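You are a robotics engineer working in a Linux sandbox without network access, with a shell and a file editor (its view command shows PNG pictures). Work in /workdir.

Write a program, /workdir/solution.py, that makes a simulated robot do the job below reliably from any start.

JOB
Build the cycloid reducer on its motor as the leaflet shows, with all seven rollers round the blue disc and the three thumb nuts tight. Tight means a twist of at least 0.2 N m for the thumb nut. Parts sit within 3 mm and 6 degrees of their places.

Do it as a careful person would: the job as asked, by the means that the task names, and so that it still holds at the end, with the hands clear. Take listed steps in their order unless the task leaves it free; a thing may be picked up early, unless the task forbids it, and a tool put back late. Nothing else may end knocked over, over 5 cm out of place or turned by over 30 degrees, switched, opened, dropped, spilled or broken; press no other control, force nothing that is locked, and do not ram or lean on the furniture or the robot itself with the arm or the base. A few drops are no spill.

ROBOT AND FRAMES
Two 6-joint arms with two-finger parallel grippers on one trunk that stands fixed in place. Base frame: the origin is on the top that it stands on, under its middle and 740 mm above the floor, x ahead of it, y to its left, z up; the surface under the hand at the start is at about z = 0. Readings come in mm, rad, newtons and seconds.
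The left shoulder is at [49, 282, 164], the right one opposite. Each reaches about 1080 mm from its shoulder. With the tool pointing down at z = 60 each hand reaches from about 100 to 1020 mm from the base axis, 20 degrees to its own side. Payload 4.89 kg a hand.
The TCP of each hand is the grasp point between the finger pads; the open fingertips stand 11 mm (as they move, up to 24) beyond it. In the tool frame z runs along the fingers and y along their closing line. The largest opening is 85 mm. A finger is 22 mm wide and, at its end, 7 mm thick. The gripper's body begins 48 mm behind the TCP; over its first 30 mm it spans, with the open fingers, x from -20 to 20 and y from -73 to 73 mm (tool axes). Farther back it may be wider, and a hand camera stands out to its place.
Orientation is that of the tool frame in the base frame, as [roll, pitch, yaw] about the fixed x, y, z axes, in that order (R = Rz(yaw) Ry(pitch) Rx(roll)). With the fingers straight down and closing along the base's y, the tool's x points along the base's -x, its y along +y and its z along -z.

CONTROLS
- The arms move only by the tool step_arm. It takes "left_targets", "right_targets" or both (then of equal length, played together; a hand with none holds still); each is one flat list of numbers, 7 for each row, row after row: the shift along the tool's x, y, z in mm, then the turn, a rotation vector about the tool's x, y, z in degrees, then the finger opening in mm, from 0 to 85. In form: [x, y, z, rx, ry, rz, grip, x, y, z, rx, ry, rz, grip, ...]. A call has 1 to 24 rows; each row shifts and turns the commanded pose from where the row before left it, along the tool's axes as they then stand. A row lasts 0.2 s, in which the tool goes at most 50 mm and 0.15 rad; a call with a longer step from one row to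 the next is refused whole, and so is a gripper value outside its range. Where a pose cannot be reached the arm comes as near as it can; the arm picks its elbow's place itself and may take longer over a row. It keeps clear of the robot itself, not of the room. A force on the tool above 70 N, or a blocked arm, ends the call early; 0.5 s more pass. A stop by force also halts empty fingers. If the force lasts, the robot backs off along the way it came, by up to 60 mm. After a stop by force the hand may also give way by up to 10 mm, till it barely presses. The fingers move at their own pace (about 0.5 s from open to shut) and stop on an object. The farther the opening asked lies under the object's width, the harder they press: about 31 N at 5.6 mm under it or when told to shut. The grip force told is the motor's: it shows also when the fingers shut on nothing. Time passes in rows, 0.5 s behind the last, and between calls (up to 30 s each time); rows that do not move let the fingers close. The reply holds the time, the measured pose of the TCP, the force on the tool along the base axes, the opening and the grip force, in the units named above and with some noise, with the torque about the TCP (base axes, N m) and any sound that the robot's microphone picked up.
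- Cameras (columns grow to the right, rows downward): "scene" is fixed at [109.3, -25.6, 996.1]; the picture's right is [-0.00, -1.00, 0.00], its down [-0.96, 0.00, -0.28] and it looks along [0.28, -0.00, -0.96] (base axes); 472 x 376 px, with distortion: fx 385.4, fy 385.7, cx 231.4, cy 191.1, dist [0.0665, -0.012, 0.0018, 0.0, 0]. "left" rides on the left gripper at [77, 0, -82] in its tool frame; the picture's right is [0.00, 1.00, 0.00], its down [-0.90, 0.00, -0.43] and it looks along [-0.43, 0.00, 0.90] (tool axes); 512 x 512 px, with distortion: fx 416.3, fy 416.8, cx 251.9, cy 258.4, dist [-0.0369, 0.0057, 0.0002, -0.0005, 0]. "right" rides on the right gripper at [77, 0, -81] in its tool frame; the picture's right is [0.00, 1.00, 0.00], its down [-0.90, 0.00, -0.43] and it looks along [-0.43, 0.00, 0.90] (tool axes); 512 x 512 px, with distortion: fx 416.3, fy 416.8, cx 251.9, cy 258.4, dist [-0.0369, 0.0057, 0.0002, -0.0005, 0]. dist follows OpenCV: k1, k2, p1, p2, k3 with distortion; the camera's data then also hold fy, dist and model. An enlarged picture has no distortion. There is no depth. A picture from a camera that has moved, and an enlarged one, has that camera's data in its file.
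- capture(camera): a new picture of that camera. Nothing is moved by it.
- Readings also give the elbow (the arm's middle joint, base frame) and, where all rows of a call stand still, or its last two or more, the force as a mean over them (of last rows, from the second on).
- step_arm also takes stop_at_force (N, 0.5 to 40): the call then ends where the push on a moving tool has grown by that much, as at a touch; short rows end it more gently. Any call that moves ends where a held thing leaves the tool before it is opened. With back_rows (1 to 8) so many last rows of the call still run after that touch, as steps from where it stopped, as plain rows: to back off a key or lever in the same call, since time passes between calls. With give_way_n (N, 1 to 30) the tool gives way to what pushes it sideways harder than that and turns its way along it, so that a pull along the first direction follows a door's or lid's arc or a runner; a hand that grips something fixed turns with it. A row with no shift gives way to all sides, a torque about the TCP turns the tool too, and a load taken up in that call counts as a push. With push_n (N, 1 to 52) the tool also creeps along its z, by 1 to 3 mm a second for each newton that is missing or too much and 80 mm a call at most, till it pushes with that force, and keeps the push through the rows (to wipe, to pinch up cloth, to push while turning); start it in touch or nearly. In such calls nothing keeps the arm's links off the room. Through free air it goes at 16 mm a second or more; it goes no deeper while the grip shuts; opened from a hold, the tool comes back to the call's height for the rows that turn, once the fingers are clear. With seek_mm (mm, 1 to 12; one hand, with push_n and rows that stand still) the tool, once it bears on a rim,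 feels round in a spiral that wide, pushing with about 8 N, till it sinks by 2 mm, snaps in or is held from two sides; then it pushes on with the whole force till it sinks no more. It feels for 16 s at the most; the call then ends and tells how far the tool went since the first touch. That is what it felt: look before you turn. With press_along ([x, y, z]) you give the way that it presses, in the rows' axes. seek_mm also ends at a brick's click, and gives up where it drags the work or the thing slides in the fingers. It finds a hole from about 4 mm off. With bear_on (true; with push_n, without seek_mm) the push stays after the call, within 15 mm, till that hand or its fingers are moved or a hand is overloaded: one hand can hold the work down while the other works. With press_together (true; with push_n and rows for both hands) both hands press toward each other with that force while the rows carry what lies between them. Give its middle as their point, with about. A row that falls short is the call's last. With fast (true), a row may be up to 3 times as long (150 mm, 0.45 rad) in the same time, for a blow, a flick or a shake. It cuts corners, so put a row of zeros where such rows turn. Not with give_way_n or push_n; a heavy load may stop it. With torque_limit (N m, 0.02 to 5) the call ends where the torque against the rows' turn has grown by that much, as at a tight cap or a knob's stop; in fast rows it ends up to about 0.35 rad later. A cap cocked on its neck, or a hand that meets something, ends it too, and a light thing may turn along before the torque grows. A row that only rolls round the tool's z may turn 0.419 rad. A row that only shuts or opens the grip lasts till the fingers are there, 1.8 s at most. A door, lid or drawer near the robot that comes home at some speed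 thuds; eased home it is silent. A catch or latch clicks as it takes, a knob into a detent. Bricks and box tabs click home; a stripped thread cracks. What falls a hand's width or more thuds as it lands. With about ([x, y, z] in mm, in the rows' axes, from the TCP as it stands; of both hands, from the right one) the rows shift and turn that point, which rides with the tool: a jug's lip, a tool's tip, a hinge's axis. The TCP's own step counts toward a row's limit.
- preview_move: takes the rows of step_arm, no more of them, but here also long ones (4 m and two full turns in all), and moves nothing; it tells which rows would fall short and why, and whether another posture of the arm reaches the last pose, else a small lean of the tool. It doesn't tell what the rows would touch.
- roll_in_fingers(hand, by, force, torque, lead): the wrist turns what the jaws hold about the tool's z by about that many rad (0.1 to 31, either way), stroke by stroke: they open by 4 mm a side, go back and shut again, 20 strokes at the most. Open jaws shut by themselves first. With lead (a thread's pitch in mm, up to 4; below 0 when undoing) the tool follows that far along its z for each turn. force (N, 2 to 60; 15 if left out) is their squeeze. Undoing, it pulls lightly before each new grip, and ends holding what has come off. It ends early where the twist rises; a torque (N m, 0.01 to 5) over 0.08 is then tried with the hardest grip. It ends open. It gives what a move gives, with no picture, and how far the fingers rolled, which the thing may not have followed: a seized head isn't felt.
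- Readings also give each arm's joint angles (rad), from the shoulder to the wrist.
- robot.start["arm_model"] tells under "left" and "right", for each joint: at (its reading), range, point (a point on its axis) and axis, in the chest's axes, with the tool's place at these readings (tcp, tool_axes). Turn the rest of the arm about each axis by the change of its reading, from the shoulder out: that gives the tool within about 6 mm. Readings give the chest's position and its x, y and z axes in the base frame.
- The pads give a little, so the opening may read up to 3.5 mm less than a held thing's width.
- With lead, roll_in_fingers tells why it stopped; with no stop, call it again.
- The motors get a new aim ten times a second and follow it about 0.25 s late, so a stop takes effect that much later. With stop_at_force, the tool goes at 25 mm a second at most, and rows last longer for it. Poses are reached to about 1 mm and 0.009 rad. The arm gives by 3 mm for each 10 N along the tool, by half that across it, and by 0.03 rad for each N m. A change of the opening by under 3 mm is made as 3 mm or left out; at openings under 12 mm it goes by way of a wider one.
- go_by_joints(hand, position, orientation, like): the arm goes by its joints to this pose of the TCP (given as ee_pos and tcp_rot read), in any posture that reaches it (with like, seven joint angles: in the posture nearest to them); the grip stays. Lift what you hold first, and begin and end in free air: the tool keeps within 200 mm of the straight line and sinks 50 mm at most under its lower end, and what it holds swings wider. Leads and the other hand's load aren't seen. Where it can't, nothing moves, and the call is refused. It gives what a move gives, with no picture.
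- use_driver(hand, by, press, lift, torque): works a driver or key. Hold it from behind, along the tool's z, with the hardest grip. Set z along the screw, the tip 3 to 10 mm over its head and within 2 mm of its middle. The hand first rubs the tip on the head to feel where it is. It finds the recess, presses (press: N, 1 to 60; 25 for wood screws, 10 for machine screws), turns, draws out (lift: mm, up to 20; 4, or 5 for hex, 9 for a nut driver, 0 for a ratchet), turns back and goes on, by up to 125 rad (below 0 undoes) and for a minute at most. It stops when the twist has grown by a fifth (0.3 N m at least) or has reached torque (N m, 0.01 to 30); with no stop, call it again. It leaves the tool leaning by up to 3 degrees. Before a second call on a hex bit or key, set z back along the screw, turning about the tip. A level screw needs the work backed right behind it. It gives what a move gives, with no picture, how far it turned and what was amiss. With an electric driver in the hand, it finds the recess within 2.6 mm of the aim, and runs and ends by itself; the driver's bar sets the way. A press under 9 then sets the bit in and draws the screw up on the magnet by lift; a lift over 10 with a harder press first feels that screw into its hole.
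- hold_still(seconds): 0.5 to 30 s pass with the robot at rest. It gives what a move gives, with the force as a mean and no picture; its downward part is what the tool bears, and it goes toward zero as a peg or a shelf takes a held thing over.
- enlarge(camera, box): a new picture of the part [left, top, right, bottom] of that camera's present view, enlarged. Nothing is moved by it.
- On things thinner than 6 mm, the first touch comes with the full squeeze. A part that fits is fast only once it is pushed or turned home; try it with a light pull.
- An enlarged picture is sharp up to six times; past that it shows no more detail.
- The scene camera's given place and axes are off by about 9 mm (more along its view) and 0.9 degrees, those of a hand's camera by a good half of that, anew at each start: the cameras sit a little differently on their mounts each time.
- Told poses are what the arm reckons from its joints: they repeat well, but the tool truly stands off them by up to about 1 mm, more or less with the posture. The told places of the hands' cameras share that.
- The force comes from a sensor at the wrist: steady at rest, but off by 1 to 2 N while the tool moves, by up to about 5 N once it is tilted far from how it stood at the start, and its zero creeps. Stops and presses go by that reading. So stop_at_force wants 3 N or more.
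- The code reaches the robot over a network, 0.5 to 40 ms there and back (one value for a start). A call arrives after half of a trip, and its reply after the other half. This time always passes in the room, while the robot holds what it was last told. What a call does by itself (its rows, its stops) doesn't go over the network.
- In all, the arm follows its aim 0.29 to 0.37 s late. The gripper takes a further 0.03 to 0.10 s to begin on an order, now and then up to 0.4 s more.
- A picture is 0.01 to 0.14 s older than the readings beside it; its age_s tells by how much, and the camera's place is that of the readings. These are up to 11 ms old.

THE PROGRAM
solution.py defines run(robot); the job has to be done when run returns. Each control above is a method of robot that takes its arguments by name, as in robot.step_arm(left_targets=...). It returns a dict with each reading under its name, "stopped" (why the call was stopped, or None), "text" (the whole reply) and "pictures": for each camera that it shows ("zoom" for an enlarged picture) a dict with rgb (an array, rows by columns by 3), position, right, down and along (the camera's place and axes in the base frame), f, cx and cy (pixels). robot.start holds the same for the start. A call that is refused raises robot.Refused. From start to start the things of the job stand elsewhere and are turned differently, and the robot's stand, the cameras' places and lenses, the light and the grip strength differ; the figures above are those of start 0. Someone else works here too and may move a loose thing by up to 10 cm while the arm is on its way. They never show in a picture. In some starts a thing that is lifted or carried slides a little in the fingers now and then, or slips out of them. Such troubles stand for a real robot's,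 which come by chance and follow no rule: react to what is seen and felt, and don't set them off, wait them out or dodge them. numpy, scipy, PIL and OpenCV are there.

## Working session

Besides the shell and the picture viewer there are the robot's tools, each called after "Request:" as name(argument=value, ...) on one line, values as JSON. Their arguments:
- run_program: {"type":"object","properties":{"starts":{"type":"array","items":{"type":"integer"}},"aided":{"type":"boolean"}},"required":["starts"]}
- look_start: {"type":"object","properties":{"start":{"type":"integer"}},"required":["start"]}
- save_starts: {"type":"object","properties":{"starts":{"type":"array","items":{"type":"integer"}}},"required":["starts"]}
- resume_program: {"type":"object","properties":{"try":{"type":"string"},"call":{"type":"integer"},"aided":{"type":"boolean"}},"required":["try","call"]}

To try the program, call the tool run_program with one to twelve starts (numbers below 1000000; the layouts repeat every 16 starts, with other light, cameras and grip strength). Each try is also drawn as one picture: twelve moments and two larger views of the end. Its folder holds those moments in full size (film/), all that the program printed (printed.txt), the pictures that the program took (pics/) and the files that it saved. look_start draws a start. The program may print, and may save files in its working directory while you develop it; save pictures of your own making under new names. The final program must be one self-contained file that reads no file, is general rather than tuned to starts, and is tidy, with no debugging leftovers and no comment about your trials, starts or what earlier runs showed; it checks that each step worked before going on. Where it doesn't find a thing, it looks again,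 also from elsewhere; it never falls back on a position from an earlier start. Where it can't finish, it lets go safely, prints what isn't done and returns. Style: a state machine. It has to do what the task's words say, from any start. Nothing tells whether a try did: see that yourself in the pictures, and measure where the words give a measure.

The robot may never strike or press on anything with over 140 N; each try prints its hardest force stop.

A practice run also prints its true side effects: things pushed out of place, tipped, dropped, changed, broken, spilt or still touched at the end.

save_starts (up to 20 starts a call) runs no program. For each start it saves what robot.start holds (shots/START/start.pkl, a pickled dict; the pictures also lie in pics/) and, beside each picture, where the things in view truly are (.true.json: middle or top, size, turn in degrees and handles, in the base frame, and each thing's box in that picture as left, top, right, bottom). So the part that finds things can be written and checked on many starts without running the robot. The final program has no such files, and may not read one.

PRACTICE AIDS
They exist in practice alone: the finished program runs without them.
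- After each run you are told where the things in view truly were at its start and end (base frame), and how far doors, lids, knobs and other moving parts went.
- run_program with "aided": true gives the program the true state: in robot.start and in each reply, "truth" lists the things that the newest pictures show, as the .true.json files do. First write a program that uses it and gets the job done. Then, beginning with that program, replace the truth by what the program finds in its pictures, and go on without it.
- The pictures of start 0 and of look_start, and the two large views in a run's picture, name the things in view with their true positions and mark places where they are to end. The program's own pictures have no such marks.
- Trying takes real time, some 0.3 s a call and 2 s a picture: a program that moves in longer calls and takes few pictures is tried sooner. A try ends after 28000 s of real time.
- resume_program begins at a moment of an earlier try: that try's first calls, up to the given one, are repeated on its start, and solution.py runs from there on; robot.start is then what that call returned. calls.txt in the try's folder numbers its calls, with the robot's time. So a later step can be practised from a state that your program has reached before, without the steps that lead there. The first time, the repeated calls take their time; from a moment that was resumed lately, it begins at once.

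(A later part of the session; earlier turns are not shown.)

```bash
cd /workdir; cat src/e_scene.py src/f_room.py
```

```text
# ---------------------------------------------------------------- reading the table

def find_housing(pictures):
    """The housing's place, but for whole sevenths of a turn; None if no picture shows it."""
    best = None, 0.8
    for picture in pictures:
        depth = ndimage.distance_transform_edt(ndimage.binary_fill_holes(is_orange(picture.rgb)))
        middle = picture.point_at(np.unravel_index(depth.argmax(), depth.shape)[::-1], PLATE)
        if 28 < depth.max() * picture.scale(middle) < 60:
            guesses = [guess for z in (0, -16, 16) for guess in HOUSING.turns(shift(middle[0], middle[1], z))]
            best = max(best, locate(picture, HOUSING, guesses, 30, (5, 5, 10, 0.5, 0.5, 5)), key=lambda hit: hit[1])
    return best[0]


def calibrate(hand, sights):
    """Sets how the camera sits on the hand, and the housing's place, from (picture, place) pairs of the housing."""
    traces = [Trace(picture, HOUSING, place, 0.5) for picture, place in sights]
    mount, rough = hand.mount, upright(*sights[0][1][:2, 3], 0, yaw_of(sights[0][1]))

    def misfit(values):
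        hand.mount = mount @ nudge(values)
        hand.housing = rough @ upright(values[6], values[7], 0, values[8])
        return np.concatenate([trace.misfit(hand.housing) for trace in traces])

    values = np.zeros(9)
    for slack in (1000, 3):
        values = settle(misfit, np.concatenate([trace.weight for trace in traces]),
                        (8, 8, 15, 1, 1, 1, 30, 30, 5), values, slack)
    return np.median(np.abs(misfit(values)))


def with_posts(housing, picture):
    """The housing turned by the sevenths that bring its three arms to where they are."""
    return max((housing @ turn(z=360 * k / 7) for k in range(7)),
               key=lambda place: Trace(picture, OUTLINE, place, 1).support(place))


LEAFLET_HALF, LEAFLET_DEPTH, LEAFLET_HEIGHT, LEAFLET_SLOPE = 210.0, 193.0, 265.0, np.tan(np.radians(60))


def find_leaflet(pictures):
    """The middle of the leaflet's lower edge, with x pointing to its back; None if it does not show."""
    def lightest(places, edges):
        places, inward = np.array(places), np.cross((0, 0, 2.5), edges[:, 3:])
        sides = [np.einsum("kij,nj->kni", places[:, :3, :3], edges[:, :3] + way) + places[:, None, :3, 3]
                 for way in (inward, -inward)]
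        steps = 0
        for picture in pictures:
            inside, outside = (np.log(np.abs(picture.sample(picture.project(side))[..., 0]) + 12) for side in sides)
            steps += np.mean(np.tanh(8 * (inside - outside)) * picture.shows(sides[0]), axis=1)
        return places[np.argmax(steps)], np.max(steps)

    front, score = lightest([upright(x, 0, 0, yaw) for x in range(380, 700, 2) for yaw in np.arange(-20, 20.1, 0.5)],
                            line((0, 250, 3), (0, -250, 3), 50))
    back = 120 / LEAFLET_SLOPE
    sides = np.vstack([line((back, LEAFLET_HALF, 120), (0, LEAFLET_HALF, 3), 20),
                       line((0, -LEAFLET_HALF, 3), (back, -LEAFLET_HALF, 120), 20)])
    return lightest([front @ shift(y=y) for y in range(-350, 351)], sides)[0] if score > 0.5 else None


def looks_right(picture, kind, place):
    top, beside = (picture.colour(apply(place, ring(radius, kind.shape.level)[:, :3]))
                   for radius in (kind.swatch, kind.radius + 4))
    return kind.looks(top, beside)


@dataclass(eq=False)
class Sighting:
    score: float
    place: np.ndarray
    picture: Picture


def sightings(pictures, kinds, floor):
    """For each kind, where the pictures may show one resting at that height."""
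    found = {kind: [] for kind in kinds}
    for picture in pictures:
        middle = picture.point_at(picture.size / 2, floor)
        scale = picture.scale(middle)
        search = Search(picture, shift(*middle), 0.55 * scale * picture.size.max(), scale)
        for kind in kinds:
            if kind.radius / 90 < scale < kind.radius / 6:
                found[kind] += [Sighting(score, place, picture)
                                for start, edges in kind.shape.hints(shift(*middle), picture)
                                for score, place in search.matches(start, edges, 0.4)
                                if looks_right(picture, kind, place)]
    return found


def agreeing(sights):
    """Groups the sightings by place; groups that show well from several viewpoints come first."""
    groups = []
    for sight in sorted(sights, key=lambda sight: -sight.score):
        near = [group for group in groups if apart(group[0].place[:3, 3], sight.place[:3, 3]) < 6]
        if near:
            near[0].append(sight)
        else:
            groups.append([sight])

    def merit(group):
        best = {sight.picture.tool.tobytes(): sight.score for sight in reversed(group)}
        return sum((score - 0.3) ** 2 for score in best.values())

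    return sorted(groups, key=merit, reverse=True)


def find_parts(pictures, wanted, is_vacant, floor=0.0):
    """The things that the pictures show at vacant places; wanted tells how many of each kind."""
    parts = []
    for kind, sights in sightings(pictures, wanted, floor).items():
        groups = [group for group in agreeing(sights) if is_vacant(Part(kind, group[0].place))]
        for group in groups[:20 + 3 * kind.count]:
            spot = np.mean([sight.place[:3, 3] for sight in group], axis=0)
            if sum(part.kind is kind for part in parts) < wanted[kind] and not is_taken(spot, parts):
                for sight in group[:3]:
                    place, support = locate(sight.picture, kind.shape, kind.shape.turns(sight.place), 3)
                    if support > 0.58:
                        parts.append(Part(kind, upright(*spot, yaw_of(place))))
                        break
    return parts


def bare_spots(pictures):
    """Spots within easy reach where the pictures show nothing but the table."""
    spots = np.array([(x, y, 0) for x in range(210, 511, 25) for y in range(-325, 326, 25)])
    patches = spots[:, None] + np.vstack([ring(radius, 0, count=radius)[:, :3] for radius in range(4, 41, 4)])
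    votes = 0
    for picture in pictures:
        colours = picture.sample(picture.project(patches))
        unlike = np.abs(np.log((np.abs(colours) + 12) / (np.median(colours, axis=1, keepdims=True) + 12)))
        table = np.median(colours, axis=(0, 1))
        plain = (np.quantile(unlike.max(2), 0.99, axis=1) < 0.2) & picture.shows(patches).all(1)
        votes += plain & (np.abs(np.log((colours.mean(1) + 12) / (table + 12))).max(1) < 0.3)
    return spots[votes >= 2]


# ---------------------------------------------------------------- room for the gripper

def block(x, y, z, spacing):
    """Points through a box, given by its spans."""
    axes = [np.linspace(low, high, int((high - low) / spacing) + 2) for low, high in (x, y, z)]
    return np.stack(np.meshgrid(*axes), -1).reshape(-1, 3)


def gripper(opening):
    """Points that fill the fingers, the body, the camera and the wrist, in the tool's frame."""
    tip, half = fingertip(opening), opening / 2
    side = np.vstack([block((-11, 11), (half, half + 7.5), (tip - 20, tip), 4),
                      block((-11, 11), (half, half + 13), (tip - 38, tip - 20), 7),
                      block((-20, 20), (half, half + 32), (-48, tip - 38), 10),
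                      block((-20, 20), (5, 73), (-100, -48), 14)])
    wrist = np.vstack([ring(radius, z, count=16)[:, :3]
                       for radius, heights in ((42, range(-190, -77, 22)), (68, range(-300, -189, 22)))
                       for z in heights])
    return np.vstack([side, side * (1, -1, 1), block((40, 105), (-28, 28), (-130, -68), 16), wrist])


def gaps_aside(points, solids):
    """How far each point lies from each solid, seen from above."""
    x, y, yaw, half_x, half_y, radius, _ = np.array(solids).T
    local = (points[:, :1] - x + 1j * (points[:, 1:2] - y)) * np.exp(-1j * np.radians(yaw))
    return np.hypot(np.maximum(np.abs(local.real) - half_x, 0), np.maximum(np.abs(local.imag) - half_y, 0)) - radius


def is_taken(spot, parts):
    """Whether one of the parts rests on that spot."""
    return any(abs(part.spot[2] - spot[2]) < 4 and gaps_aside(spot[None], part.solids()).min() < 3 for part in parts)


HOUSING_SOLIDS = ([solid(45, PLATE), solid(3, 76), solid(1, 11, half=(59, 59))]
                  + [solid(14, PLATE, polar(50, angle), (8, 0), angle) for angle in POST_ANGLES]
                  + [solid(radius, top, polar(POST_CIRCLE, angle))
                     for angle in POST_ANGLES for radius, top in ((8, POST_TOP), (3, STUD_TOP))])
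MAST_SOLIDS = [solid(55, 40), solid(8, 108, half=(62, 19)), solid(20, 1000)]


class Room:
    """What stands on the table, as far as it is known."""

    def __init__(self, solids, leaflet):
        self.solids, self.leaflet = np.array(solids), leaflet

    def gap(self, points, most=15.0):
        """How near the points come to anything. What they only pass over counts as far."""
        near = self.solids[self.solids[:, -1] + 0.7 > points[:, 2].min()]
        gaps = [most if points[:, 2].min() > 0.7 else 0,
                np.where(points[:, 2:] > near[:, -1] + 0.7, most, gaps_aside(points, near)).min()]
        if self.leaflet is not None:
            x, y, z = apply(inverse(self.leaflet), points).T
            gaps.append(np.max([np.abs(y) - LEAFLET_HALF, (z / LEAFLET_SLOPE - x) * 0.87, z - LEAFLET_HEIGHT,
                                x - LEAFLET_DEPTH], axis=0).min() - 6)
        return min(gaps)

    def gap_along(self, tools, points):
        return min(self.gap(apply(tool, points)) for tool in tools)
```

```bash
cd /workdir; cat src/g_job.py
```

```text
# ---------------------------------------------------------------- the leaflet's steps

@dataclass(eq=False)
class Step:
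    kind: Kind
    offset: np.ndarray      # the seat in the housing's frame
    entry: float            # how far over the seat the part first meets something
    period: float           # the seat's symmetry
    drop: float = 0         # how far over the seat the fingers leave the part
    done: bool = False


def leaflet_steps(crank):
    """The steps for a motor shaft that stands at that angle."""
    eccentric = turn(z=crank) @ shift(ECCENTRIC, 0, PLATE)
    return ([Step(CAM, eccentric, 18, 360),
             Step(CAM_BEARING, eccentric, 12, 15),
             Step(DISC, eccentric @ turn(z=-crank * 7 / 6), 12, 60)]
            + [Step(ROLLER, shift(*polar(ROLLER_CIRCLE, 360 * k / 7, 48)), 20, 15) for k in (3, 4, 2, 5, 1, 6, 0)]
            + [Step(FLANGE, upright(0, 0, 60, -crank / 6), 8, 60),
               Step(COVER, shift(z=POST_TOP), 22, 120),
               Step(OUTPUT_BEARING, shift(z=84), 16, 15, drop=6)]
            + [Step(NUT, shift(*polar(POST_CIRCLE, angle, 84)), 8.5, 15, drop=6.5) for angle in POST_ANGLES])


# ---------------------------------------------------------------- the job

PARK_HEIGHT, OVER_LEAFLET, OVER_HOUSING, OVER_PARTS = 430.0, 285.0, 112.0, 50.0
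PLAY = 10.0                         # by how much the open fingers are wider than a part
TWIST, LEAST_TWIST = 0.3, 0.235     # N m, asked of a nut and accepted
CLEAR = 0.62                        # the support from which a close view counts
PATIENCE = 12                       # troubles in one step


def raised(tool, height):
    return shift(z=height) @ tool


def lean_of(place):
    return np.degrees(np.arccos(min(1, abs(place[2, 2]))))


def is_near(place, other, distance, angle):
    error = inverse(place) @ other
    return np.linalg.norm(error[:3, 3]) < distance and np.linalg.norm(rotvec(error)) < angle


def turned_like(place, other, period):
    """The place, turned about its axis by the periods that bring it nearest to the other one."""
    yaw = yaw_of(inverse(other) @ place)
    return place @ turn(z=(wrap(yaw, period) if period else 0) - yaw)


class Job:
    """A state machine: each state is a method that returns the next one."""

    def __init__(self, robot):
        self.robot, self.scene = robot, Camera(robot, "scene")
        self.hands = [Hand(robot, "left"), Hand(robot, "right")]
        self.hand, self.steps = self.hands[1], leaflet_steps(0)
        self.resume, self.troubles = self.survey, 0
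        self.leaflet, self.loose, self.bare = None, [], []
        self.phantoms, self.failed_grasps, self.last_seen = [], [], None
        self.part = self.grip = None    # what the hand is after, and how it takes it
        self.held = self.goal = None    # the part's place in the tool's frame, and where it is to go

    def run(self):
        state = self.survey
        while state:
            try:
                state = state()
            except (Trouble, self.robot.Refused) as trouble:
                print(f"{state.__name__}: {trouble}")
                self.troubles += 1
                state = self.recover if self.troubles < PATIENCE + 4 else None
        left = [step.kind.name for step in self.steps if not step.done]
        print("Not done: " + ", ".join(left) if left else "The reducer is built.")

    # ------------------------------------------------------------ what is known

    @property
    def step(self):
        return next((step for step in self.steps if not step.done), None)

    @property
    def grasp(self):
        return self.part.place @ self.grip.tool

    def seat(self, step):
        return self.hand.housing @ step.offset

    def things(self):
        """The loose and the fitted ones, but for the one in work."""
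        return ([part for part in self.loose if part is not self.part]
                + [Part(step.kind, self.seat(step)) for step in self.steps if step.done])

    def room(self):
        return Room(MAST_SOLIDS + [solid(70, 240, hand.base) for hand in self.hands]
                    + placed(self.hand.housing, HOUSING_SOLIDS)
                    + [row for part in self.things() for row in part.solids()], self.leaflet)

    def holds(self):
        return self.held is not None and abs(self.hand.width - self.grip.width) < 3

    def is_vacant(self, part):
        """Whether the part may be where it seems to be, for all that is known."""
        if self.leaflet is not None:
            x, y, _ = apply(inverse(self.leaflet), part.spot)
            if x > -3 and abs(y) < LEAFLET_HALF + 3:
                return False
        from_housing = apart(part.spot, self.hand.housing[:3, 3])
        return (part.spot[0] > -60 and apart(part.spot, (200, 0)) < 540 and apart(part.spot, (0, 0)) > 50
                and (from_housing > 40 if part.spot[2] < 40 else from_housing < 70)
                and not is_taken(part.spot, self.things())
                and sum(other.kind is part.kind and apart(part.spot, other.spot) < 6 for other in self.phantoms) < 2)

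    # ------------------------------------------------------------ moving

    def follow(self, way, step=40.0):
        if not way or not self.hand.go(*way, step=step):
            raise Trouble(way and self.hand.reading["stopped"] or "the arm does not get there")

    def parking_way(self):
        side = self.hand.side
        return [upright(x, side * y, PARK_HEIGHT, side * yaw) @ DOWN
                for x, y, yaw in ((400, 250, 0), (430, 560, 0), (280, 800, 60), (60, 820, 80))]

    def park(self):
        hand, way = self.hand, self.parking_way()
        if not hand.parked:
            if hand.aim[2, 3] < OVER_LEAFLET + 30:
                self.follow(self.way_to(way[0]))
            self.follow(way)
            hand.parked = True

    def use(self, hand):
        """Brings this hand to the table, with the other one parked."""
        if hand is not self.hand:
            self.park()
            self.hand = hand
        if hand.parked:
            hand.parked = False
            self.follow(self.parking_way()[::-1])

    def way_to(self, goal, then=()):
        """A clear way to the goal from which the arm can go on as told. A held part stays as low as it can."""
        hand, room, points = self.hand, self.room(), gripper(self.hand.opening)
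        lowest, span = OVER_HOUSING, 0
        if self.held is not None:
            lowest, span = OVER_PARTS, max(self.part.kind.shape.extent, 40) + 100
            points = np.vstack([points, apply(self.held, ring(self.part.kind.radius, 0)[:, :3])])
        middle = upright(330, hand.side * 60, hand.aim[2, 3], hand.side * -50) @ DOWN
        for stops, floor in (([goal], lowest), ([middle, goal], OVER_HOUSING), ([goal], OVER_LEAFLET)):
            path = hand.path(stops, 20, 8)
            hang = max(-(points @ tool[2, :3]).min() for tool in path)
            floors = [max(floor, OVER_HOUSING * (apart(tool[:3, 3], hand.housing[:3, 3]) < span)) for tool in path]
            way = [raised(tool, max(0, floors[k] + hang - tool[2, 3])) for k, tool in enumerate(path)
                   if k % 8 == 0 or k == len(path) - 1 or len(set(floors[max(k - 1, 0):k + 2])) > 1] + [goal]
            across = [tool for tool in hand.path(way, 25, 15) if apart(tool[:3, 3], hand.aim[:3, 3]) > 1]
            if room.gap_along([*across, goal], points) > 1 and hand.can_go(*way, *then):
                return way
        return None

    # ------------------------------------------------------------ looking

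    def sight(self, shape, guesses, radius, spread=STANDING):
        """Looks closely at a thing from where the hand is."""
        picture = self.hand.look(apply(guesses[0], (0, 0, shape.level)), shape.extent + radius + 4)
        return locate(picture, shape, guesses, radius, spread)

    def views(self, point, distance, leans=(CAMERA_LEAN,)):
        """Takes the open hand to one view of the point after another."""
        hand = self.hand
        hand.opening, yaw = 85.0, bearing(hand.aim[:, 1]) - 90
        for lean in leans:
            for aside in (0, 90, -90, 180):
                way = self.way_to(hand.view_pose(point, distance, yaw + aside, lean))
                if way and hand.go(*way):
                    yield

    def examine(self, kind, guess):
        """A part's place in space, near the guess or over it, once two views agree on it; else None."""
        shape, top, sights = kind.shape, apply(guess, (0, 0, kind.shape.level + 8)), []
        guesses = [place for z in range(0, 21, 5) for place in shape.turns(raised(guess, z))]
        for _ in islice(self.views(top, 190, (CAMERA_LEAN, 5)), 4):
            picture = self.hand.look(top, shape.extent + 26)
            place, support = locate(picture, shape, guesses, 18, ANYHOW)
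            if support > 0.5:
                for other in sights:
                    agreed, support = triangulate(shape, [other, (picture, place)])
                    if support > CLEAR:
                        on_table = abs(agreed[2, 3]) < 2 and lean_of(agreed) < 4
                        return upright(*agreed[:2, 3], 0, yaw_of(agreed)) if on_table else agreed
                sights.append((picture, place))
        return None

    def overview(self):
        """Pictures of the working hand's side of the table, from high above."""
        hand, pictures = self.hand, []
        hand.opening = 85.0
        hand.rise(OVER_LEAFLET + 30)
        for x, y, yaw, lean in ((400, 330, 0, 0), (130, 130, -100, 10), (400, 40, 0, 0)):
            hand.go(hand.view_pose((x, hand.side * y, 0), 480, hand.side * yaw, lean))
            pictures += hand.look_around()
        return pictures

    def scene_tiles(self):
        return [self.scene.look((x, y, 0), 110) for x in (60, 260, 460) for y in range(-480, 481, 240)]

    def outlooks(self, spot):
        """Pictures from one place after another: round the spot if there is one, then of the whole table."""
        if spot is not None:
            self.use(self.hand)
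            for _ in islice(self.views((*spot[:2], 0), 340, (10, 35)), 3):
                yield self.hand.look_around()
        self.park()
        yield self.scene_tiles()
        for hand in self.hands:
            self.use(hand)
            yield self.overview()

    def sight_housing(self, rough):
        """Calibrates the working hand's camera on the housing; gives the angle of the motor's shaft."""
        if rough is None:
            raise Trouble("the housing is not to be seen")
        hand, top, sights = self.hand, np.array([*rough[:2, 3], PLATE]), []
        for yaw, distance, aside in ((0, 290, 80), (0, 290, -80), (-100, 190, 0), (100, 190, 0), (0, 190, 0)):
            hand.go(hand.view_pose(top, distance, yaw) @ shift(y=aside))
            picture = hand.look(top, 85)
            guesses = [upright(*top[:2], z, yaw_of(rough)) for z in range(-28, 29, 4)]
            place, support = locate(picture, HOUSING, guesses, 40, (10, 10, 15, 1, 1, 3))
            if support > 0.8:
                sights.append((picture, place))
        if len(sights) < 4 or calibrate(hand, sights) > 1.5:
            raise Trouble("the views of the housing do not agree")
        hand.housing = with_posts(hand.housing, sights[-1][0])
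        place, support = self.sight(SHAFT, SHAFT.turns(hand.housing), 1.5, (0.3, 0.3, 0.3, 0.01, 0.01, 15))
        return yaw_of(inverse(hand.housing) @ place) if support > 0.7 else 0.0

    def track_housing(self):
        """Measures the housing's place anew, and leaves the open hand over it."""
        hand, cover = self.hand, next(step for step in self.steps if step.kind is COVER)
        shape, offset = (COVER.shape, cover.offset) if cover.done else (OUTLINE, np.eye(4))
        for distance, radius, yaws in ((190, 6, [0]), (340, 130, range(-60, 60)), (190, 6, [0])):
            guess, top = hand.housing @ offset, apply(hand.housing, (0, 0, PLATE + 10))
            for _ in islice(self.views(top, distance), 2):
                place, support = locate(hand.look(top, 80 + radius), shape, [guess @ turn(z=z) for z in yaws], radius)
                if support > 0.45:
                    for each in self.hands:
                        each.housing = place @ inverse(guess) @ each.housing
                    if radius < 10:
                        return
                    break
        raise Trouble("the housing is not to be seen")

    def sight_stud(self):
        """Sets the next nut's seat by its stud, since the cover has play."""
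        step = self.step
        if step and step.kind is NUT:
            place, support = self.sight(STUD, [self.seat(step)], 3)
            if support > CLEAR:
                step.offset = inverse(self.hand.housing) @ place

    # ------------------------------------------------------------ planning

    def awkwardness(self, hand, tool):
        """How near the wrist comes to the robot's own mast and shoulders or to the end of its reach."""
        wrist = hand.base + hand.wrist(tool)
        crowding = sum(max(0, least - apart(wrist, place))
                       for place, least in ((hand.base, 260), (hand.base * (1, -1), 210), ((0, 0), 125)))
        return 10 * crowding + 2 * max(0, apart(wrist, hand.base) - 650) + (hand is not self.hand) * 100

    def grips(self):
        """Hands and grips that hold the part with room to spare, the best first."""
        room, rated = self.room(), []
        for grip in self.part.kind.grips:
            tool = self.part.place @ grip.tool
            gap = room.gap_along([tool, raised(tool, 20)], gripper(grip.width + PLAY))
            cost = grip.cost - 0.7 * min(gap, 10) + 15 * sum(is_near(tool, other, 5, 20) for other in self.failed_grasps)
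            rated += [(cost + (abs(hand.roll(tool)) + self.awkwardness(hand, tool)) / 30, hand, grip)
                      for hand in self.hands if gap > 1 and abs(hand.roll(tool)) < hand.ROLL_RANGE - 10]
        return [entry[1:] for entry in sorted(rated, key=lambda entry: entry[0])]

    def hover(self):
        return raised(self.grasp, max(self.part.kind.height + 22, 45) - self.grip.hold)

    def is_ready(self):
        """Whether the part stands on the table and is taken from straight above, as fitting it needs."""
        return not self.part.kind.stands_as and self.part.spot[2] < 1 and lean_of(self.grasp) < 1

    def seat_poses(self, held):
        """The tool's poses that put the held part on its seat, the best first."""
        hand, step, room, points, rated = self.hand, self.step, self.room(), gripper(self.grip.width + 6), []
        for yaw in np.arange(0, 360, step.period):
            tool = self.seat(step) @ turn(z=yaw) @ inverse(held)
            gap = room.gap_along([raised(tool, step.drop)], points)
            if gap > 1.5 and abs(hand.roll(tool)) < hand.ROLL_RANGE - 10:
                rated.append((abs(hand.roll(tool)) / 30 - min(gap, 6), tool))
        return [tool for _, tool in sorted(rated, key=lambda entry: entry[0])]

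    def resting_poses(self):
        """The tool's poses that put the held part on a free spot of the table, the best first."""
        hand, room, points = self.hand, self.room(), gripper(self.grip.width + PLAY)
        outline = ring(max(self.part.kind.shape.extent, 15), 1)[:, :3]
        rated = [(apart(tool[:3, 3], hand.aim[:3, 3]) + abs(hand.roll(tool)) - 5 * gap
                  + self.awkwardness(hand, tool) + self.awkwardness(hand, tool @ self.held @ DOWN), tool)
                 for spot in self.bare for gap in [min(room.gap(spot + outline, 50), 50)] if gap > 15
                 for tool in (upright(*spot, yaw) @ inverse(self.held) for yaw in range(0, 360, 45))]
        for _, tool in sorted(rated, key=lambda entry: entry[0])[:200]:
            tool = raised(tool, max(0, 1.5 - apply(tool, points)[:, 2].min()))
            if room.gap_along([tool], points) > 8:
                yield tool

    # ------------------------------------------------------------ states

    def survey(self):
        """Finds the housing, the leaflet and the parts, and calibrates the cameras."""
        pictures = []
        for hand in self.hands:
            hand.rise(PARK_HEIGHT)
        for hand in self.hands:
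            self.use(hand)
            pictures += self.overview()
            self.steps = leaflet_steps(self.sight_housing(find_housing(pictures[::5])))
        self.leaflet, self.bare = find_leaflet(pictures[::5]), bare_spots(pictures[::5])
        self.park()
        close = self.scene.look(apply(self.hand.housing, (0, 0, PLATE)), 110)
        seen = find_housing([close])
        if seen is not None:
            self.scene.mount = self.hand.housing @ inverse(with_posts(seen, close)) @ self.scene.mount
            pictures += self.scene_tiles()
        self.loose = find_parts(pictures, {kind: kind.count for kind in LARGEST_FIRST}, self.is_vacant)
        self.resume = self.choose
        return self.choose

    def choose(self):
        """Picks the part, the hand and the grip for the next step."""
        step = self.step
        if not step:
            return self.finish
        parts = [part for part in self.loose if step.kind in (part.kind, part.kind.stands_as)]
        if not parts or self.last_seen is not None:
            return self.search
        for self.part in sorted(parts, key=lambda part: self.awkwardness(self.hand, part.place @ DOWN)):
            for hand, self.grip in self.grips()[:60]:
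                self.use(hand)
                hand.opening = self.grip.width + PLAY
                if self.way_to(self.hover(), [self.grasp]) and (not self.is_ready() or any(
                        hand.can_go(raised(goal, 60), goal) for goal in self.seat_poses(inverse(self.grip.tool))[:4])):
                    return self.approach
        self.loose.remove(self.part)
        self.last_seen, self.part, self.troubles = self.part.spot, None, self.troubles + 3
        raise Trouble(f"no hand reaches the {step.kind.name}")

    def search(self):
        """Looks for the step's part, standing or fallen, on the table or on something."""
        spot, self.last_seen = self.last_seen, None
        kinds = [self.step.kind] + [kind for kind in FALLEN if kind.stands_as is self.step.kind]
        for pictures in self.outlooks(spot):
            for floor in (0, PLATE):
                found = [part for kind in kinds for part in find_parts(pictures, {kind: 2}, self.is_vacant, floor)]
                for part in sorted(found, key=lambda part: apart(part.spot, (300, 0) if spot is None else spot)):
                    self.use(min(self.hands, key=lambda hand: self.awkwardness(hand, part.place @ DOWN)))
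                    place = self.examine(part.kind, part.place)
                    if place is not None and self.is_vacant(Part(part.kind, place)):
                        self.loose.append(Part(part.kind, place))
                        return self.choose
                    self.phantoms.append(part)
        self.phantoms, self.troubles = [], self.troubles + 3
        raise Trouble(f"the {self.step.kind.name} is not to be seen")

    def approach(self):
        """Goes over the part and measures its place."""
        part, shape, expected = self.part, self.part.kind.shape, self.part.place
        self.follow(self.way_to(self.hover()))
        place, support = self.sight(shape, shape.turns(expected), 10)
        if support < CLEAR:
            self.failed_grasps.append(self.grasp)
            raise Trouble(f"the {part.kind.name} is not where it was")
        part.place = turned_like(place, expected, shape.period)
        return self.pick if is_near(part.place, expected, 4, 12) else self.choose

    def pick(self):
        """Grips the part, measures how it sits between the fingers and tries whether it lifts."""
        hand, part, kind, grasp = self.hand, self.part, self.part.kind, self.grasp
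        self.failed_grasps += [grasp, grasp @ turn(z=180)]
        self.follow([raised(self.hover(), -8)])
        if not hand.go(grasp, step=5, stop_at_force=8):
            raise Trouble("something is in the fingers' way")
        hand.grip(self.grip.width - 8)
        place, support = self.sight(kind.shape, [part.place], 4, (2, 2, 0.01, 0.1, 0.1, 3))
        held = inverse(hand.measured) @ place
        if abs(hand.width - self.grip.width) > 3 or support < (CLEAR if self.is_ready() else 0):
            raise Trouble(f"the fingers do not hold the {kind.name} well")
        if not hand.go(raised(hand.aim, 8), step=4, stop_at_force=12):
            raise Trouble(f"the {kind.name} does not lift")
        del self.failed_grasps[-2:]
        self.held = held if support > 0.45 else inverse(self.grip.tool)
        return self.carry if self.is_ready() else self.stand_up if kind.stands_as else self.put_down

    def stand_up(self):
        """Takes a lying part for a standing one if the grip lets the hand turn it onto its end."""
        kind = self.part.kind
        if abs(self.grip.tilt) > 30:
            ends = (self.held @ turn(z=yaw) @ kind.shape.standing for yaw in (0, 180))
            self.part.kind, self.held = kind.stands_as, max(ends, key=lambda foot: foot[2, 3])
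        return self.put_down

    def carry(self):
        """Brings the part over its seat."""
        step = self.step
        for goal in self.seat_poses(self.held):
            way = self.way_to(raised(goal, step.entry + 12), [raised(goal, step.drop)])
            if way:
                self.goal = goal
                self.follow(way, 25)
                return self.align
        raise Trouble("the hand does not reach the seat")

    def align(self):
        """Checks that the part still sits between the fingers as it did."""
        kind, guess = self.step.kind, self.hand.measured @ self.held
        place, support = self.sight(kind.shape, [guess], 4, (2, 2, 0.01, 0.5, 0.5, 3))
        top = shift(z=kind.shape.level)
        if support < 0.45 or not is_near(place @ top, guess @ top, 0.8, 3):
            raise Trouble(f"the {kind.name} has slid in the fingers")
        return self.insert

    def insert(self):
        """Lowers the part by feel until it bears on its seat."""
        hand, step, goal = self.hand, self.step, self.goal

        def is_down():
            return hand.measured[2, 3] - goal[2, 3] < step.drop + 1.5

        self.follow([raised(goal, step.entry + 2)])
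        for force in (5, 8, 12):
            hand.go(raised(goal, step.drop - 5), step=3, stop_at_force=force)
            if is_down() or not self.holds():
                break
        else:
            hand.seek(3)
        if not is_down() or not self.holds() or hand.measured[2, 3] - goal[2, 3] < step.drop - 3.5:
            raise Trouble(f"the {step.kind.name} does not go onto its seat")
        return self.tighten if step.kind is NUT else self.release

    def tighten(self):
        """Runs the nut down its stud until the twist has risen."""
        hand, height, self.held = self.hand, self.step.drop, None
        for _ in range(7):
            hand.note(self.robot.roll_in_fingers(hand=hand.name, by=31, force=15, torque=TWIST, lead=1.0))
            hand.opening, stop = hand.width, hand.reading["stopped"] or ""
            reached = re.search(r"at about ([\d.]+) N m", stop)
            if "rose to the torque" in stop or reached and float(reached[1]) > LEAST_TWIST:
                return self.release
            height = max(0, height - hand.reading["fingers rolled"] / (2 * np.pi))
            hand.go(raised(self.goal, height))
        self.troubles = PATIENCE
        raise Trouble("the nut does not get tight")

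    def release(self):
        hand = self.hand
        hand.grip(max(hand.opening, self.grip.width + 6))
        self.loose.remove(self.part)
        self.part = self.held = None
        self.resume = self.check
        self.follow([raised(hand.aim, 35)], 10)
        return self.check

    def check(self):
        """Looks whether the part sits on its seat; if not, it counts as loose again."""
        step, kind = self.step, self.step.kind
        if kind is COVER:
            next(self.views(apply(self.hand.housing, (0, 0, PLATE + 10)), 190), None)
        else:
            self.track_housing()
        seat, self.resume = self.seat(step), self.choose
        place, support = self.sight(kind.shape, [seat], 3)
        if support < CLEAR or not is_near(place, seat, 1.2, 4):
            place = self.examine(kind, seat)
            if place is None:
                self.last_seen = seat[:3, 3]
                raise Trouble(f"the {kind.name} is not on its seat")
            place = turned_like(place, seat, kind.shape.period)
            if not is_near(place, seat, 3, 5) or abs(place[2, 3] - seat[2, 3]) > 2:
                self.loose.append(Part(kind, place))
                raise Trouble(f"the {kind.name} does not sit well")
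        if kind is COVER:
            step.offset = inverse(self.hand.housing) @ upright(*place[:2, 3], seat[2, 3], yaw_of(place))
        step.done, self.troubles = True, 0
        self.sight_stud()
        return self.choose

    def put_down(self):
        """Sets the held part on a free spot, or else back where it was, to be gripped anew."""
        hand, part = self.hand, self.part
        for goal in chain(islice(self.resting_poses(), 40), [self.grasp]):
            way = self.way_to(raised(goal, 15), [goal])
            if way:
                self.follow(way, 25)
                hand.go(raised(goal, -4), step=3, stop_at_force=4)
                place = hand.measured @ self.held
                hand.grip(self.grip.width + PLAY)
                part.place = upright(*place[:2, 3], 0, yaw_of(place))
                self.part = self.held = None
                self.follow([raised(hand.aim, 45)], 10)
                return self.review if self.troubles < PATIENCE else self.finish
        raise Trouble("there is no free spot within reach")

    def review(self):
        """Makes sure of the housing's place before a new try."""
        self.track_housing()
        self.sight_stud()
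        return self.choose

    def recover(self):
        """Frees the hand after a trouble."""
        hand, part = self.hand, self.part
        if self.holds():
            return self.put_down
        if part:
            self.last_seen = part.spot if self.held is None else hand.measured[:3, 3]
            self.loose.remove(part)
            self.part = self.held = None
            hand.grip(max(hand.opening, self.grip.width + PLAY))
            hand.rise(140, step=10)
        return self.resume if self.troubles < PATIENCE else self.finish

    def finish(self):
        self.hand.rise(OVER_LEAFLET + 30)


def run(robot):
    Job(robot).run()
```

```bash
cd /workdir; cat dev/debug.py; cat dev/lg.sh dev/ins.sh; cat dev/off.py; cat dev/t_find.py; cat dev/show.py; cat dev/x_drop.py; ls dev runs | head -150
```

```text
# ================= development only
import pickle, sys, time, traceback, inspect, os
np.set_printoptions(precision=2, suppress=True, linewidth=170)
_LOG = open('log.txt', 'w'); _PK = open('pics.pkl', 'wb'); _JOB = [None]; _N = [0]; _T0 = time.time(); _LASTPIC = [None]
def log(*a):
    print(*a, file=_LOG, flush=True)
def _rel(j):
    h = j.hand; s = j.step
    if s and j.held is not None and h.housing is not None:
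        r = inverse(j.seat(s)) @ h.measured @ j.held
        if np.abs(r[:3, 3]).max() < 45: return 'rel %s tilt %s yaw %.1f' % (r[:3, 3], r[:2, 2] * 57.3, wrap(yaw_of(r), s.period))
    return 'at %s' % h.measured[:3, 3].round()
class _Robot:
    def __init__(s, r): s._r = r; s.start = r.start; s.Refused = r.Refused
    def __getattr__(s, n):
        f = getattr(s._r, n)
        def g(**k):
            _N[0] += 1
            try: rep = f(**k)
            except Exception as e: log('   #%d REFUSED %s %s' % (_N[0], n, e)); raise
            s.reply = rep
            if n == 'preview_move':
                if 'fall short' in rep['text']: log('   #%d preview: %s' % (_N[0], rep['text'][:200].replace('\n', ' ').replace('hand would fall short', '').replace('the arm', '')))
            elif n not in ('enlarge', 'capture'):
                s._last = (_N[0], n, {a: b for a, b in k.items() if 'targets' not in a})
            return rep
        return g
_note = Hand.note
def _noted(self, reply, aim=None):
    _note(self, reply, aim); n, name, k = self.robot._last
    extra = ' | '.join(l for l in reply['text'].split('\n') if l.strip() and not re.match(r'(time|left_|right_|chest|truth|stops so far|(left|right) joints allow)', l))
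    extra = re.sub(r'; the commanded pose.*', '', extra).replace('the force on the tool changed by as much as was asked', 'touch')
    off = '' if aim is None or self.is_at(aim) else 'OFF%s%s' % ((inverse(aim) @ self.measured)[:3, 3].round(1), rotvec(inverse(aim) @ self.measured).round(1))
    log('   #%d t%.0f/%.0f %s %s %s w%.1f F%s %s %s %s' % (n, reply['time'], time.time() - _T0, self.name[0], name if name != 'step_arm' else '', ' '.join('%s=%s' % (a[:4], b) for a, b in k.items()), self.width, np.round(reply[self.name + '_wrist_force'], 1), _rel(_JOB[0]), off, extra[:300]))
Hand.note = _noted
_enl = Camera.enlarge
def _enlarge(self, middle, share):
    p = _enl(self, middle, share); j = _JOB[0]; p.n = _N[0]; p.state = j.state
    pickle.dump(('pic', dict(n=p.n, hand=self.name, jpg=cv2.imencode('.png', p.rgb.astype(np.uint8))[1], f=p.focal, c=p.middle, width=p.opening, tool=p.tool, tag=j.state,
                             step=j.steps.index(j.step) if j.step else 16, held=j.held, housing=j.hand.housing, truth=self.robot.reply.get('truth'))), _PK)
    return p
Camera.enlarge = _enlarge
LYING_ROLLER, LYING_CAM = FALLEN
_locate = locate
def locate(picture, shape, guesses, radius, spread=STANDING):
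    pl, su = _locate(picture, shape, guesses, radius, spread)
    if inspect.stack(0)[1].function not in ('find_parts', 'find_housing') and (picture.state != 'survey' or shape is SHAFT):
        r = inverse(guesses[0]) @ pl; name = next((k for k, v in globals().items() if v is shape or getattr(v, 'shape', 0) is shape), '?')
        pickle.dump(('fit', picture.n, name, pl, su), _PK)
        log('   pic %d %s: moved %s tilt %s yaw %.1f support %.2f' % (picture.n, name, apply(r, (0, 0, shape.level)) - (0, 0, shape.level), r[:2, 2] * 57.3, yaw_of(r), su))
    return pl, su
_fp = find_parts
def find_parts(pictures, wanted, is_vacant, floor=0.0):
    out = _fp(pictures, wanted, is_vacant, floor)
    if out: log('   found', [(('lying ' if p.kind.stands_as else '') + p.kind.name, *map(int, p.place[:3, 3].round())) for p in out])
    return out
_tri = triangulate
def triangulate(shape, sights):
    pl, su = _tri(shape, sights); log('   triangulated %s at %s lean %.1f yaw %.1f support %.2f' % ([p.n for p, _ in sights], pl[:3, 3], lean_of(pl), yaw_of(pl), su)); return pl, su
def _wrap(name):
    f = getattr(Job, name)
    def g(self):
        self.state = name; s = self.step
        log('%s %s %s' % (name.upper(), '%d %s' % (self.steps.index(s), s.kind.name) if s else '', '%s %s' % (self.hand.name, list(vars(self.grip).values())) if name == 'approach' else ''))
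        try: return f(self)
        except Trouble as t: log('  TROUBLE', t); print('#%d/%s' % (_N[0], s and self.steps.index(s)), end=' '); raise
        finally:
            if name == 'survey': pickle.dump(('mounts', {h.name: (h.mount, getattr(h, 'housing', None)) for h in self.hands + [self.scene]}), _PK)
    g.__name__ = name; setattr(Job, name, g)
_names = [n for n in Job.__dict__ if not n.startswith('_')]
for _n in _names[_names.index('survey'):]:
    if inspect.isfunction(Job.__dict__[_n]) and len(inspect.signature(Job.__dict__[_n]).parameters) == 1: _wrap(_n)
def _main(j): j.run()
def run(robot):
    _JOB[0] = j = Job(_Robot(robot)); j.state = ''
    try: _main(j)
    except Exception: print(traceback.format_exc()[-600:]); log(traceback.format_exc())
    _PK.close()
#!/bin/bash
# lg.sh RUNDIR [from-call] [to-call]
awk -v a=${2:-0} -v b=${3:-99999} '{ if (match($0,/#[0-9]+/)) n=substr($0,RSTART+1,RLENGTH-1)+0; if (n>=a && n<=b) print }' /workdir/runs/$1/log.txt | cut -c1-${W:-230}
#!/bin/bash
# insertion parts of a log
awk '/^[A-Z]/{st=$1; if(st=="INSERT"||st=="TIGHTEN")print; next} (st=="INSERT"||st=="TIGHTEN")||/pic/&&(st=="RELEASE"||st=="CHECK")' /workdir/runs/$1/log.txt | sed -e 's/stopped in row \([0-9]*\) ([a-z]* hand): the force on the tool/STOP/' -e "s/{'stop_at_force': /sf/" -e "s/the [a-z]* tool went since the first touch//" -e 's/  */ /g' | cut -c1-${W:-260}
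import sys,pickle,glob,json,time
sys.path.insert(0,'/workdir/dev')
from montage import montage
for f in sorted(glob.glob('/workdir/src/*.py')): exec(compile(open(f).read(),f,'exec'))
np.set_printoptions(precision=2,suppress=True,linewidth=170)
LYING_ROLLER, LYING_CAM = FALLEN
class FakeHand:
    def __init__(s,name=''): s.name=name
LAY=json.load(open('/workdir/dev/layouts.json'))
def draw(pic,items,crop=None,zoom=1,gain=1):
    im=cv2.resize(np.clip(pic.rgb*gain,0,255).astype(np.uint8)[...,::-1].copy(),None,fx=zoom,fy=zoom,interpolation=cv2.INTER_CUBIC)
    for shape,place in items:
        for u in pic.project(apply(place,shape.edges(place,pic)[:,:3])):
            cv2.circle(im,tuple(np.round(((u+.5)*zoom-.5)*8).astype(int)),8,(0,255,0),-1,cv2.LINE_AA,3)
    return im
def load(path):
    LOG,C=pickle.load(open(path,'rb')); H={n:FakeHand(n) for n in('left','right')}; P=[]
    for l in LOG:
        h=H[l['hand']]; h.width=l['width']; h.measured=l['tool']; p=Picture(l['data'],h); p.tag=l['tag']; p.log=l; P.append(p)
    for n in C: H[n].mount,H[n].housing=C[n]
    return P,H
def survey(S): return load(sorted(glob.glob('/workdir/runs/01[34]_start%d/survey.pkl'%S))[-1])
class _Old:
    pass
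def load2(run):
    """-> {n: picture}, sources"""
    f=open(f'/workdir/runs/{run}/pics.pkl','rb'); H={n:FakeHand(n) for n in('left','right','scene')}; P={}
    while True:
        try: e=pickle.load(f)
        except Exception: break
        if e[0]=='pic':
            l=e[1]; h=H[l['hand']]; h.width=l['width']; h.measured=l['tool']
            p=Picture(dict(rgb=cv2.imdecode(l.pop('jpg'),1),f=l['f'],cx=l['c'][0],cy=l['c'][1]),h); p.tag=l['tag']; p.log=l; p.fits=[]; p.n=l['n']; P[l['n']]=p
        elif e[0]=='fit': P[e[1]].fits.append((getattr(globals().get(e[2]),'shape',globals().get(e[2])),e[3],e[4]))
        else:
            for n in e[1]: H[n].mount,H[n].housing=e[1][n]
    return P,H
def shown(p,items=None,**k):
    im=draw(p,[(s,pl) for s,pl,su in p.fits[-1:] if su>0] if items is None else items,**k)
    cv2.putText(im,'%d %s %s'%(p.n,p.tag,' '.join('%.2f'%f[2] for f in p.fits)),(4,24),0,.8,(0,255,255),2); return im
exec(open('dev/off.py').read())
cv2.setNumThreads(1)
NAME={'eccentric cam':CAM,'cam bearing':CAM_BEARING,'lobed disc':DISC,'steel roller':ROLLER,'output flange':FLANGE,'reducer cover':COVER,'output bearing':OUTPUT_BEARING,'thumb nut':NUT,'roller holder':HOLDER}
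def job(H,L):
    j=Job.__new__(Job); j.hand=H['left']; j.leaflet=L; j.loose=[]; j.part=None; j.steps=leaflet_steps(0); j.phantoms=[]; return j
if __name__=='__main__':
  for a in sys.argv[1:]:
    if '_' in a: P,H=load2(a); P=list(P.values()); S=int(a.split('start')[1])%16; W=[p for p in P if p.tag=='survey' and p.scale(p.point_at(p.size/2,0))>0.5 and p.source.name!='scene']; W=W[:15]+W[17:32]+[p for p in P if p.tag=='survey' and p.source.name=='scene'][1:]
    else: S=int(a); P,H=survey(S); W=[p for p in P if p.tag=='survey']
    T=LAY[str(S)]; t=time.time()
    j=job(H,find_leaflet(W[:30:5]))
    parts=find_parts(W,{k:k.count for k in LARGEST_FIRST},j.is_vacant)
    out=[]; ds=[]
    for o in T:
        if o['name'] in NAME:
            d=min([apart(o['centre'],p.spot) for p in parts if p.kind is NAME[o['name']]]+[999])
            if d>(22 if 'cover' in o['name'] else 4): out.append(('MISS',o['name'],o['centre'],round(d,1)))
            elif 'cover' not in o['name']: ds.append(d)
    ex=[(p.kind.name,p.place[:2,3].round().tolist(),round(yaw_of(p.place))) for p in parts if min(apart(o['centre'],p.spot) for o in T)>22]
    print(a,len(W),len(parts),round(time.time()-t,1),round(max(ds),1),out,'extra',ex,flush=True)
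# show.py RUN COLS SCALE n...   -> dev/m1.png
exec(open('/workdir/dev/off.py').read())
P,H=load2(sys.argv[1]); ns=[]
for a in sys.argv[4:]:
    if '-' in a: lo,hi=map(int,a.split('-')); ns+=[n for n in P if lo<=n<=hi]
    elif a.isdigit(): ns.append(int(a))
    else: ns+=[n for n in P if P[n].tag==a]
montage([shown(P[n]) for n in ns],int(sys.argv[2]),'/workdir/dev/m1.png',float(sys.argv[3]))
def _main(j):
    j.survey(); j.park(); j.state='scene'
    pics=[j.scene.look((x, y, 0), 110) for x in (60, 260, 460) for y in range(-480, 481, 240)]
    keep=j.loose; j.loose=[]; find_parts(pics,j.missing(),j.is_vacant); j.loose=keep
    if j.hands[0].housing[0,3]<280:
        h=j.hands[0]; j.use(h); h.opening=40; h.go(upright(350,-300,160,0)@DOWN)
        def test(spot,out):
            res=''
            for tilt in (0,10,20,30,45):
                p=Part(NUT,shift(*spot[:2],0)); g=grasp_pose(p,out,tilt)
                r=j.robot._r.preview_move(**h.targets(h.path([raised(g,130),g],1000,90)))['text']
                res+=' %d(%d):%s'%(tilt,np.hypot(*h.wrist(g)),'ok' if 'fall short' not in r else 'B' if 'body' in r else 'O' if 'other arm' in r else 'S')
            log('reach',np.round(spot[:2]),out,res)
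        for b in (-20,20,50,80):
            for d in (110,130,160,190,220,250): test(h.base+polar(d,b)[:2],b)
        for s in ((2,102),(11,114),(66,-73),(26,-147),(70,0),(0,-80),(-30,-150),(100,0)):
            for out in (bearing(s),bearing(s)+60,bearing(s)-60): test(np.array(s),round(out))
        for d in (130,160,200,240): test(j.hands[1].base+polar(d,-30)[:2],-30)
    steps=list(j.steps)
    for k in (3,4,5,0,1,13,10,12,2):
        j.steps=[steps[k]]+[s for s in steps if s is not steps[k]]
        try:
            st=j.choose
            while st.__name__ in ('choose','approach','pick'): st=st()
            h=j.hand; here=h.aim
            spot=min(j.bare,key=lambda s:abs(apart(s,here[:3,3])-90))
            h.go(raised(here,50)); g=shift(*(spot-[*here[:2,3],0]))@raised(here,50)
            path=h.path([g],22,8); rows=h.targets(path); key=list(rows)[0]
            for i in range(1,len(path)-1): rows[key][7*i+6]=j.part.kind.width+15
            h.note(j.robot.step_arm(**rows)); j.held=None; j.part=None; h.grip(85); j.state='drop'
            h.note(j.robot.hold_still(seconds=2))
            for _ in islice(j.views(spot,340,(10,35)),1): pics=h.look_around()
            log('spot',spot,[(t['name'],t['centre'],t['tilt']) for t in j.robot._r.capture(camera=h.name)['truth'] if apart(t['centre'],spot)<150])
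            j.loose+=find_parts(pics,j.missing(),j.is_vacant)
            if k in(3,4,5):
                T=[t for t in j.robot._r.capture(camera=h.name)['truth'] if 'steel' in t['name'] and t['tilt']>45]
                for t in T[-2:]:
                    for yaw,lean in((0,25),(90,25),(0,70)):
                        way=j.way_to(h.view_pose(t['centre'],165,yaw,lean))
                        if way and h.go(*way): h.look(t['centre'],35)
        except Trouble as t: log('T',t); j.recover()
    j.park(); j.state='scene'
    pics=[j.scene.look((x, y, 0), 110) for x in (60, 260, 460) for y in range(-480, 481, 240)]
dev:
a_core_old.py
bundle.py
cand0.pkl
cand1.pkl
debug.py
g_job_v1.txt
geo.py
geo2.py
geo3.py
ins.sh
layouts.json
layouts.py
lg.sh
lib0.py
m1.png
m2.png
montage.py
o0.txt
o1.txt
off.py
rings.py
show.py
t.py
t2.py
t3.py
t4.py
t5.py
t_bare.py
t_find.py
v2
vis0.py
x_drop.py
x_full.npy
x_survey.py
x_zoom.npy

runs:
002_start0
003_start0
004_start0
005_start0
006_start0
007_start0
007_start2
008_start1
008_start3
008_start4
008_start5
008_start6
008_start7
008_start8
009_start10
009_start11
009_start12
009_start13
009_start14
009_start15
009_start9
010_start12
011_start12
012_start0
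012_start12
013_start0
013_start1
013_start2
013_start3
013_start4
013_start5
013_start6
013_start7
014_start10
014_start11
014_start12
014_start13
014_start14
014_start15
014_start8
014_start9
015_start13
016_start13
017_start1
017_start2
017_start3
017_start4
018_start1
018_start5
018_start7
019_start16
019_start17
019_start18
019_start19
019_start20
019_start21
019_start22
019_start23
019_start24
019_start25
019_start26
019_start30
```

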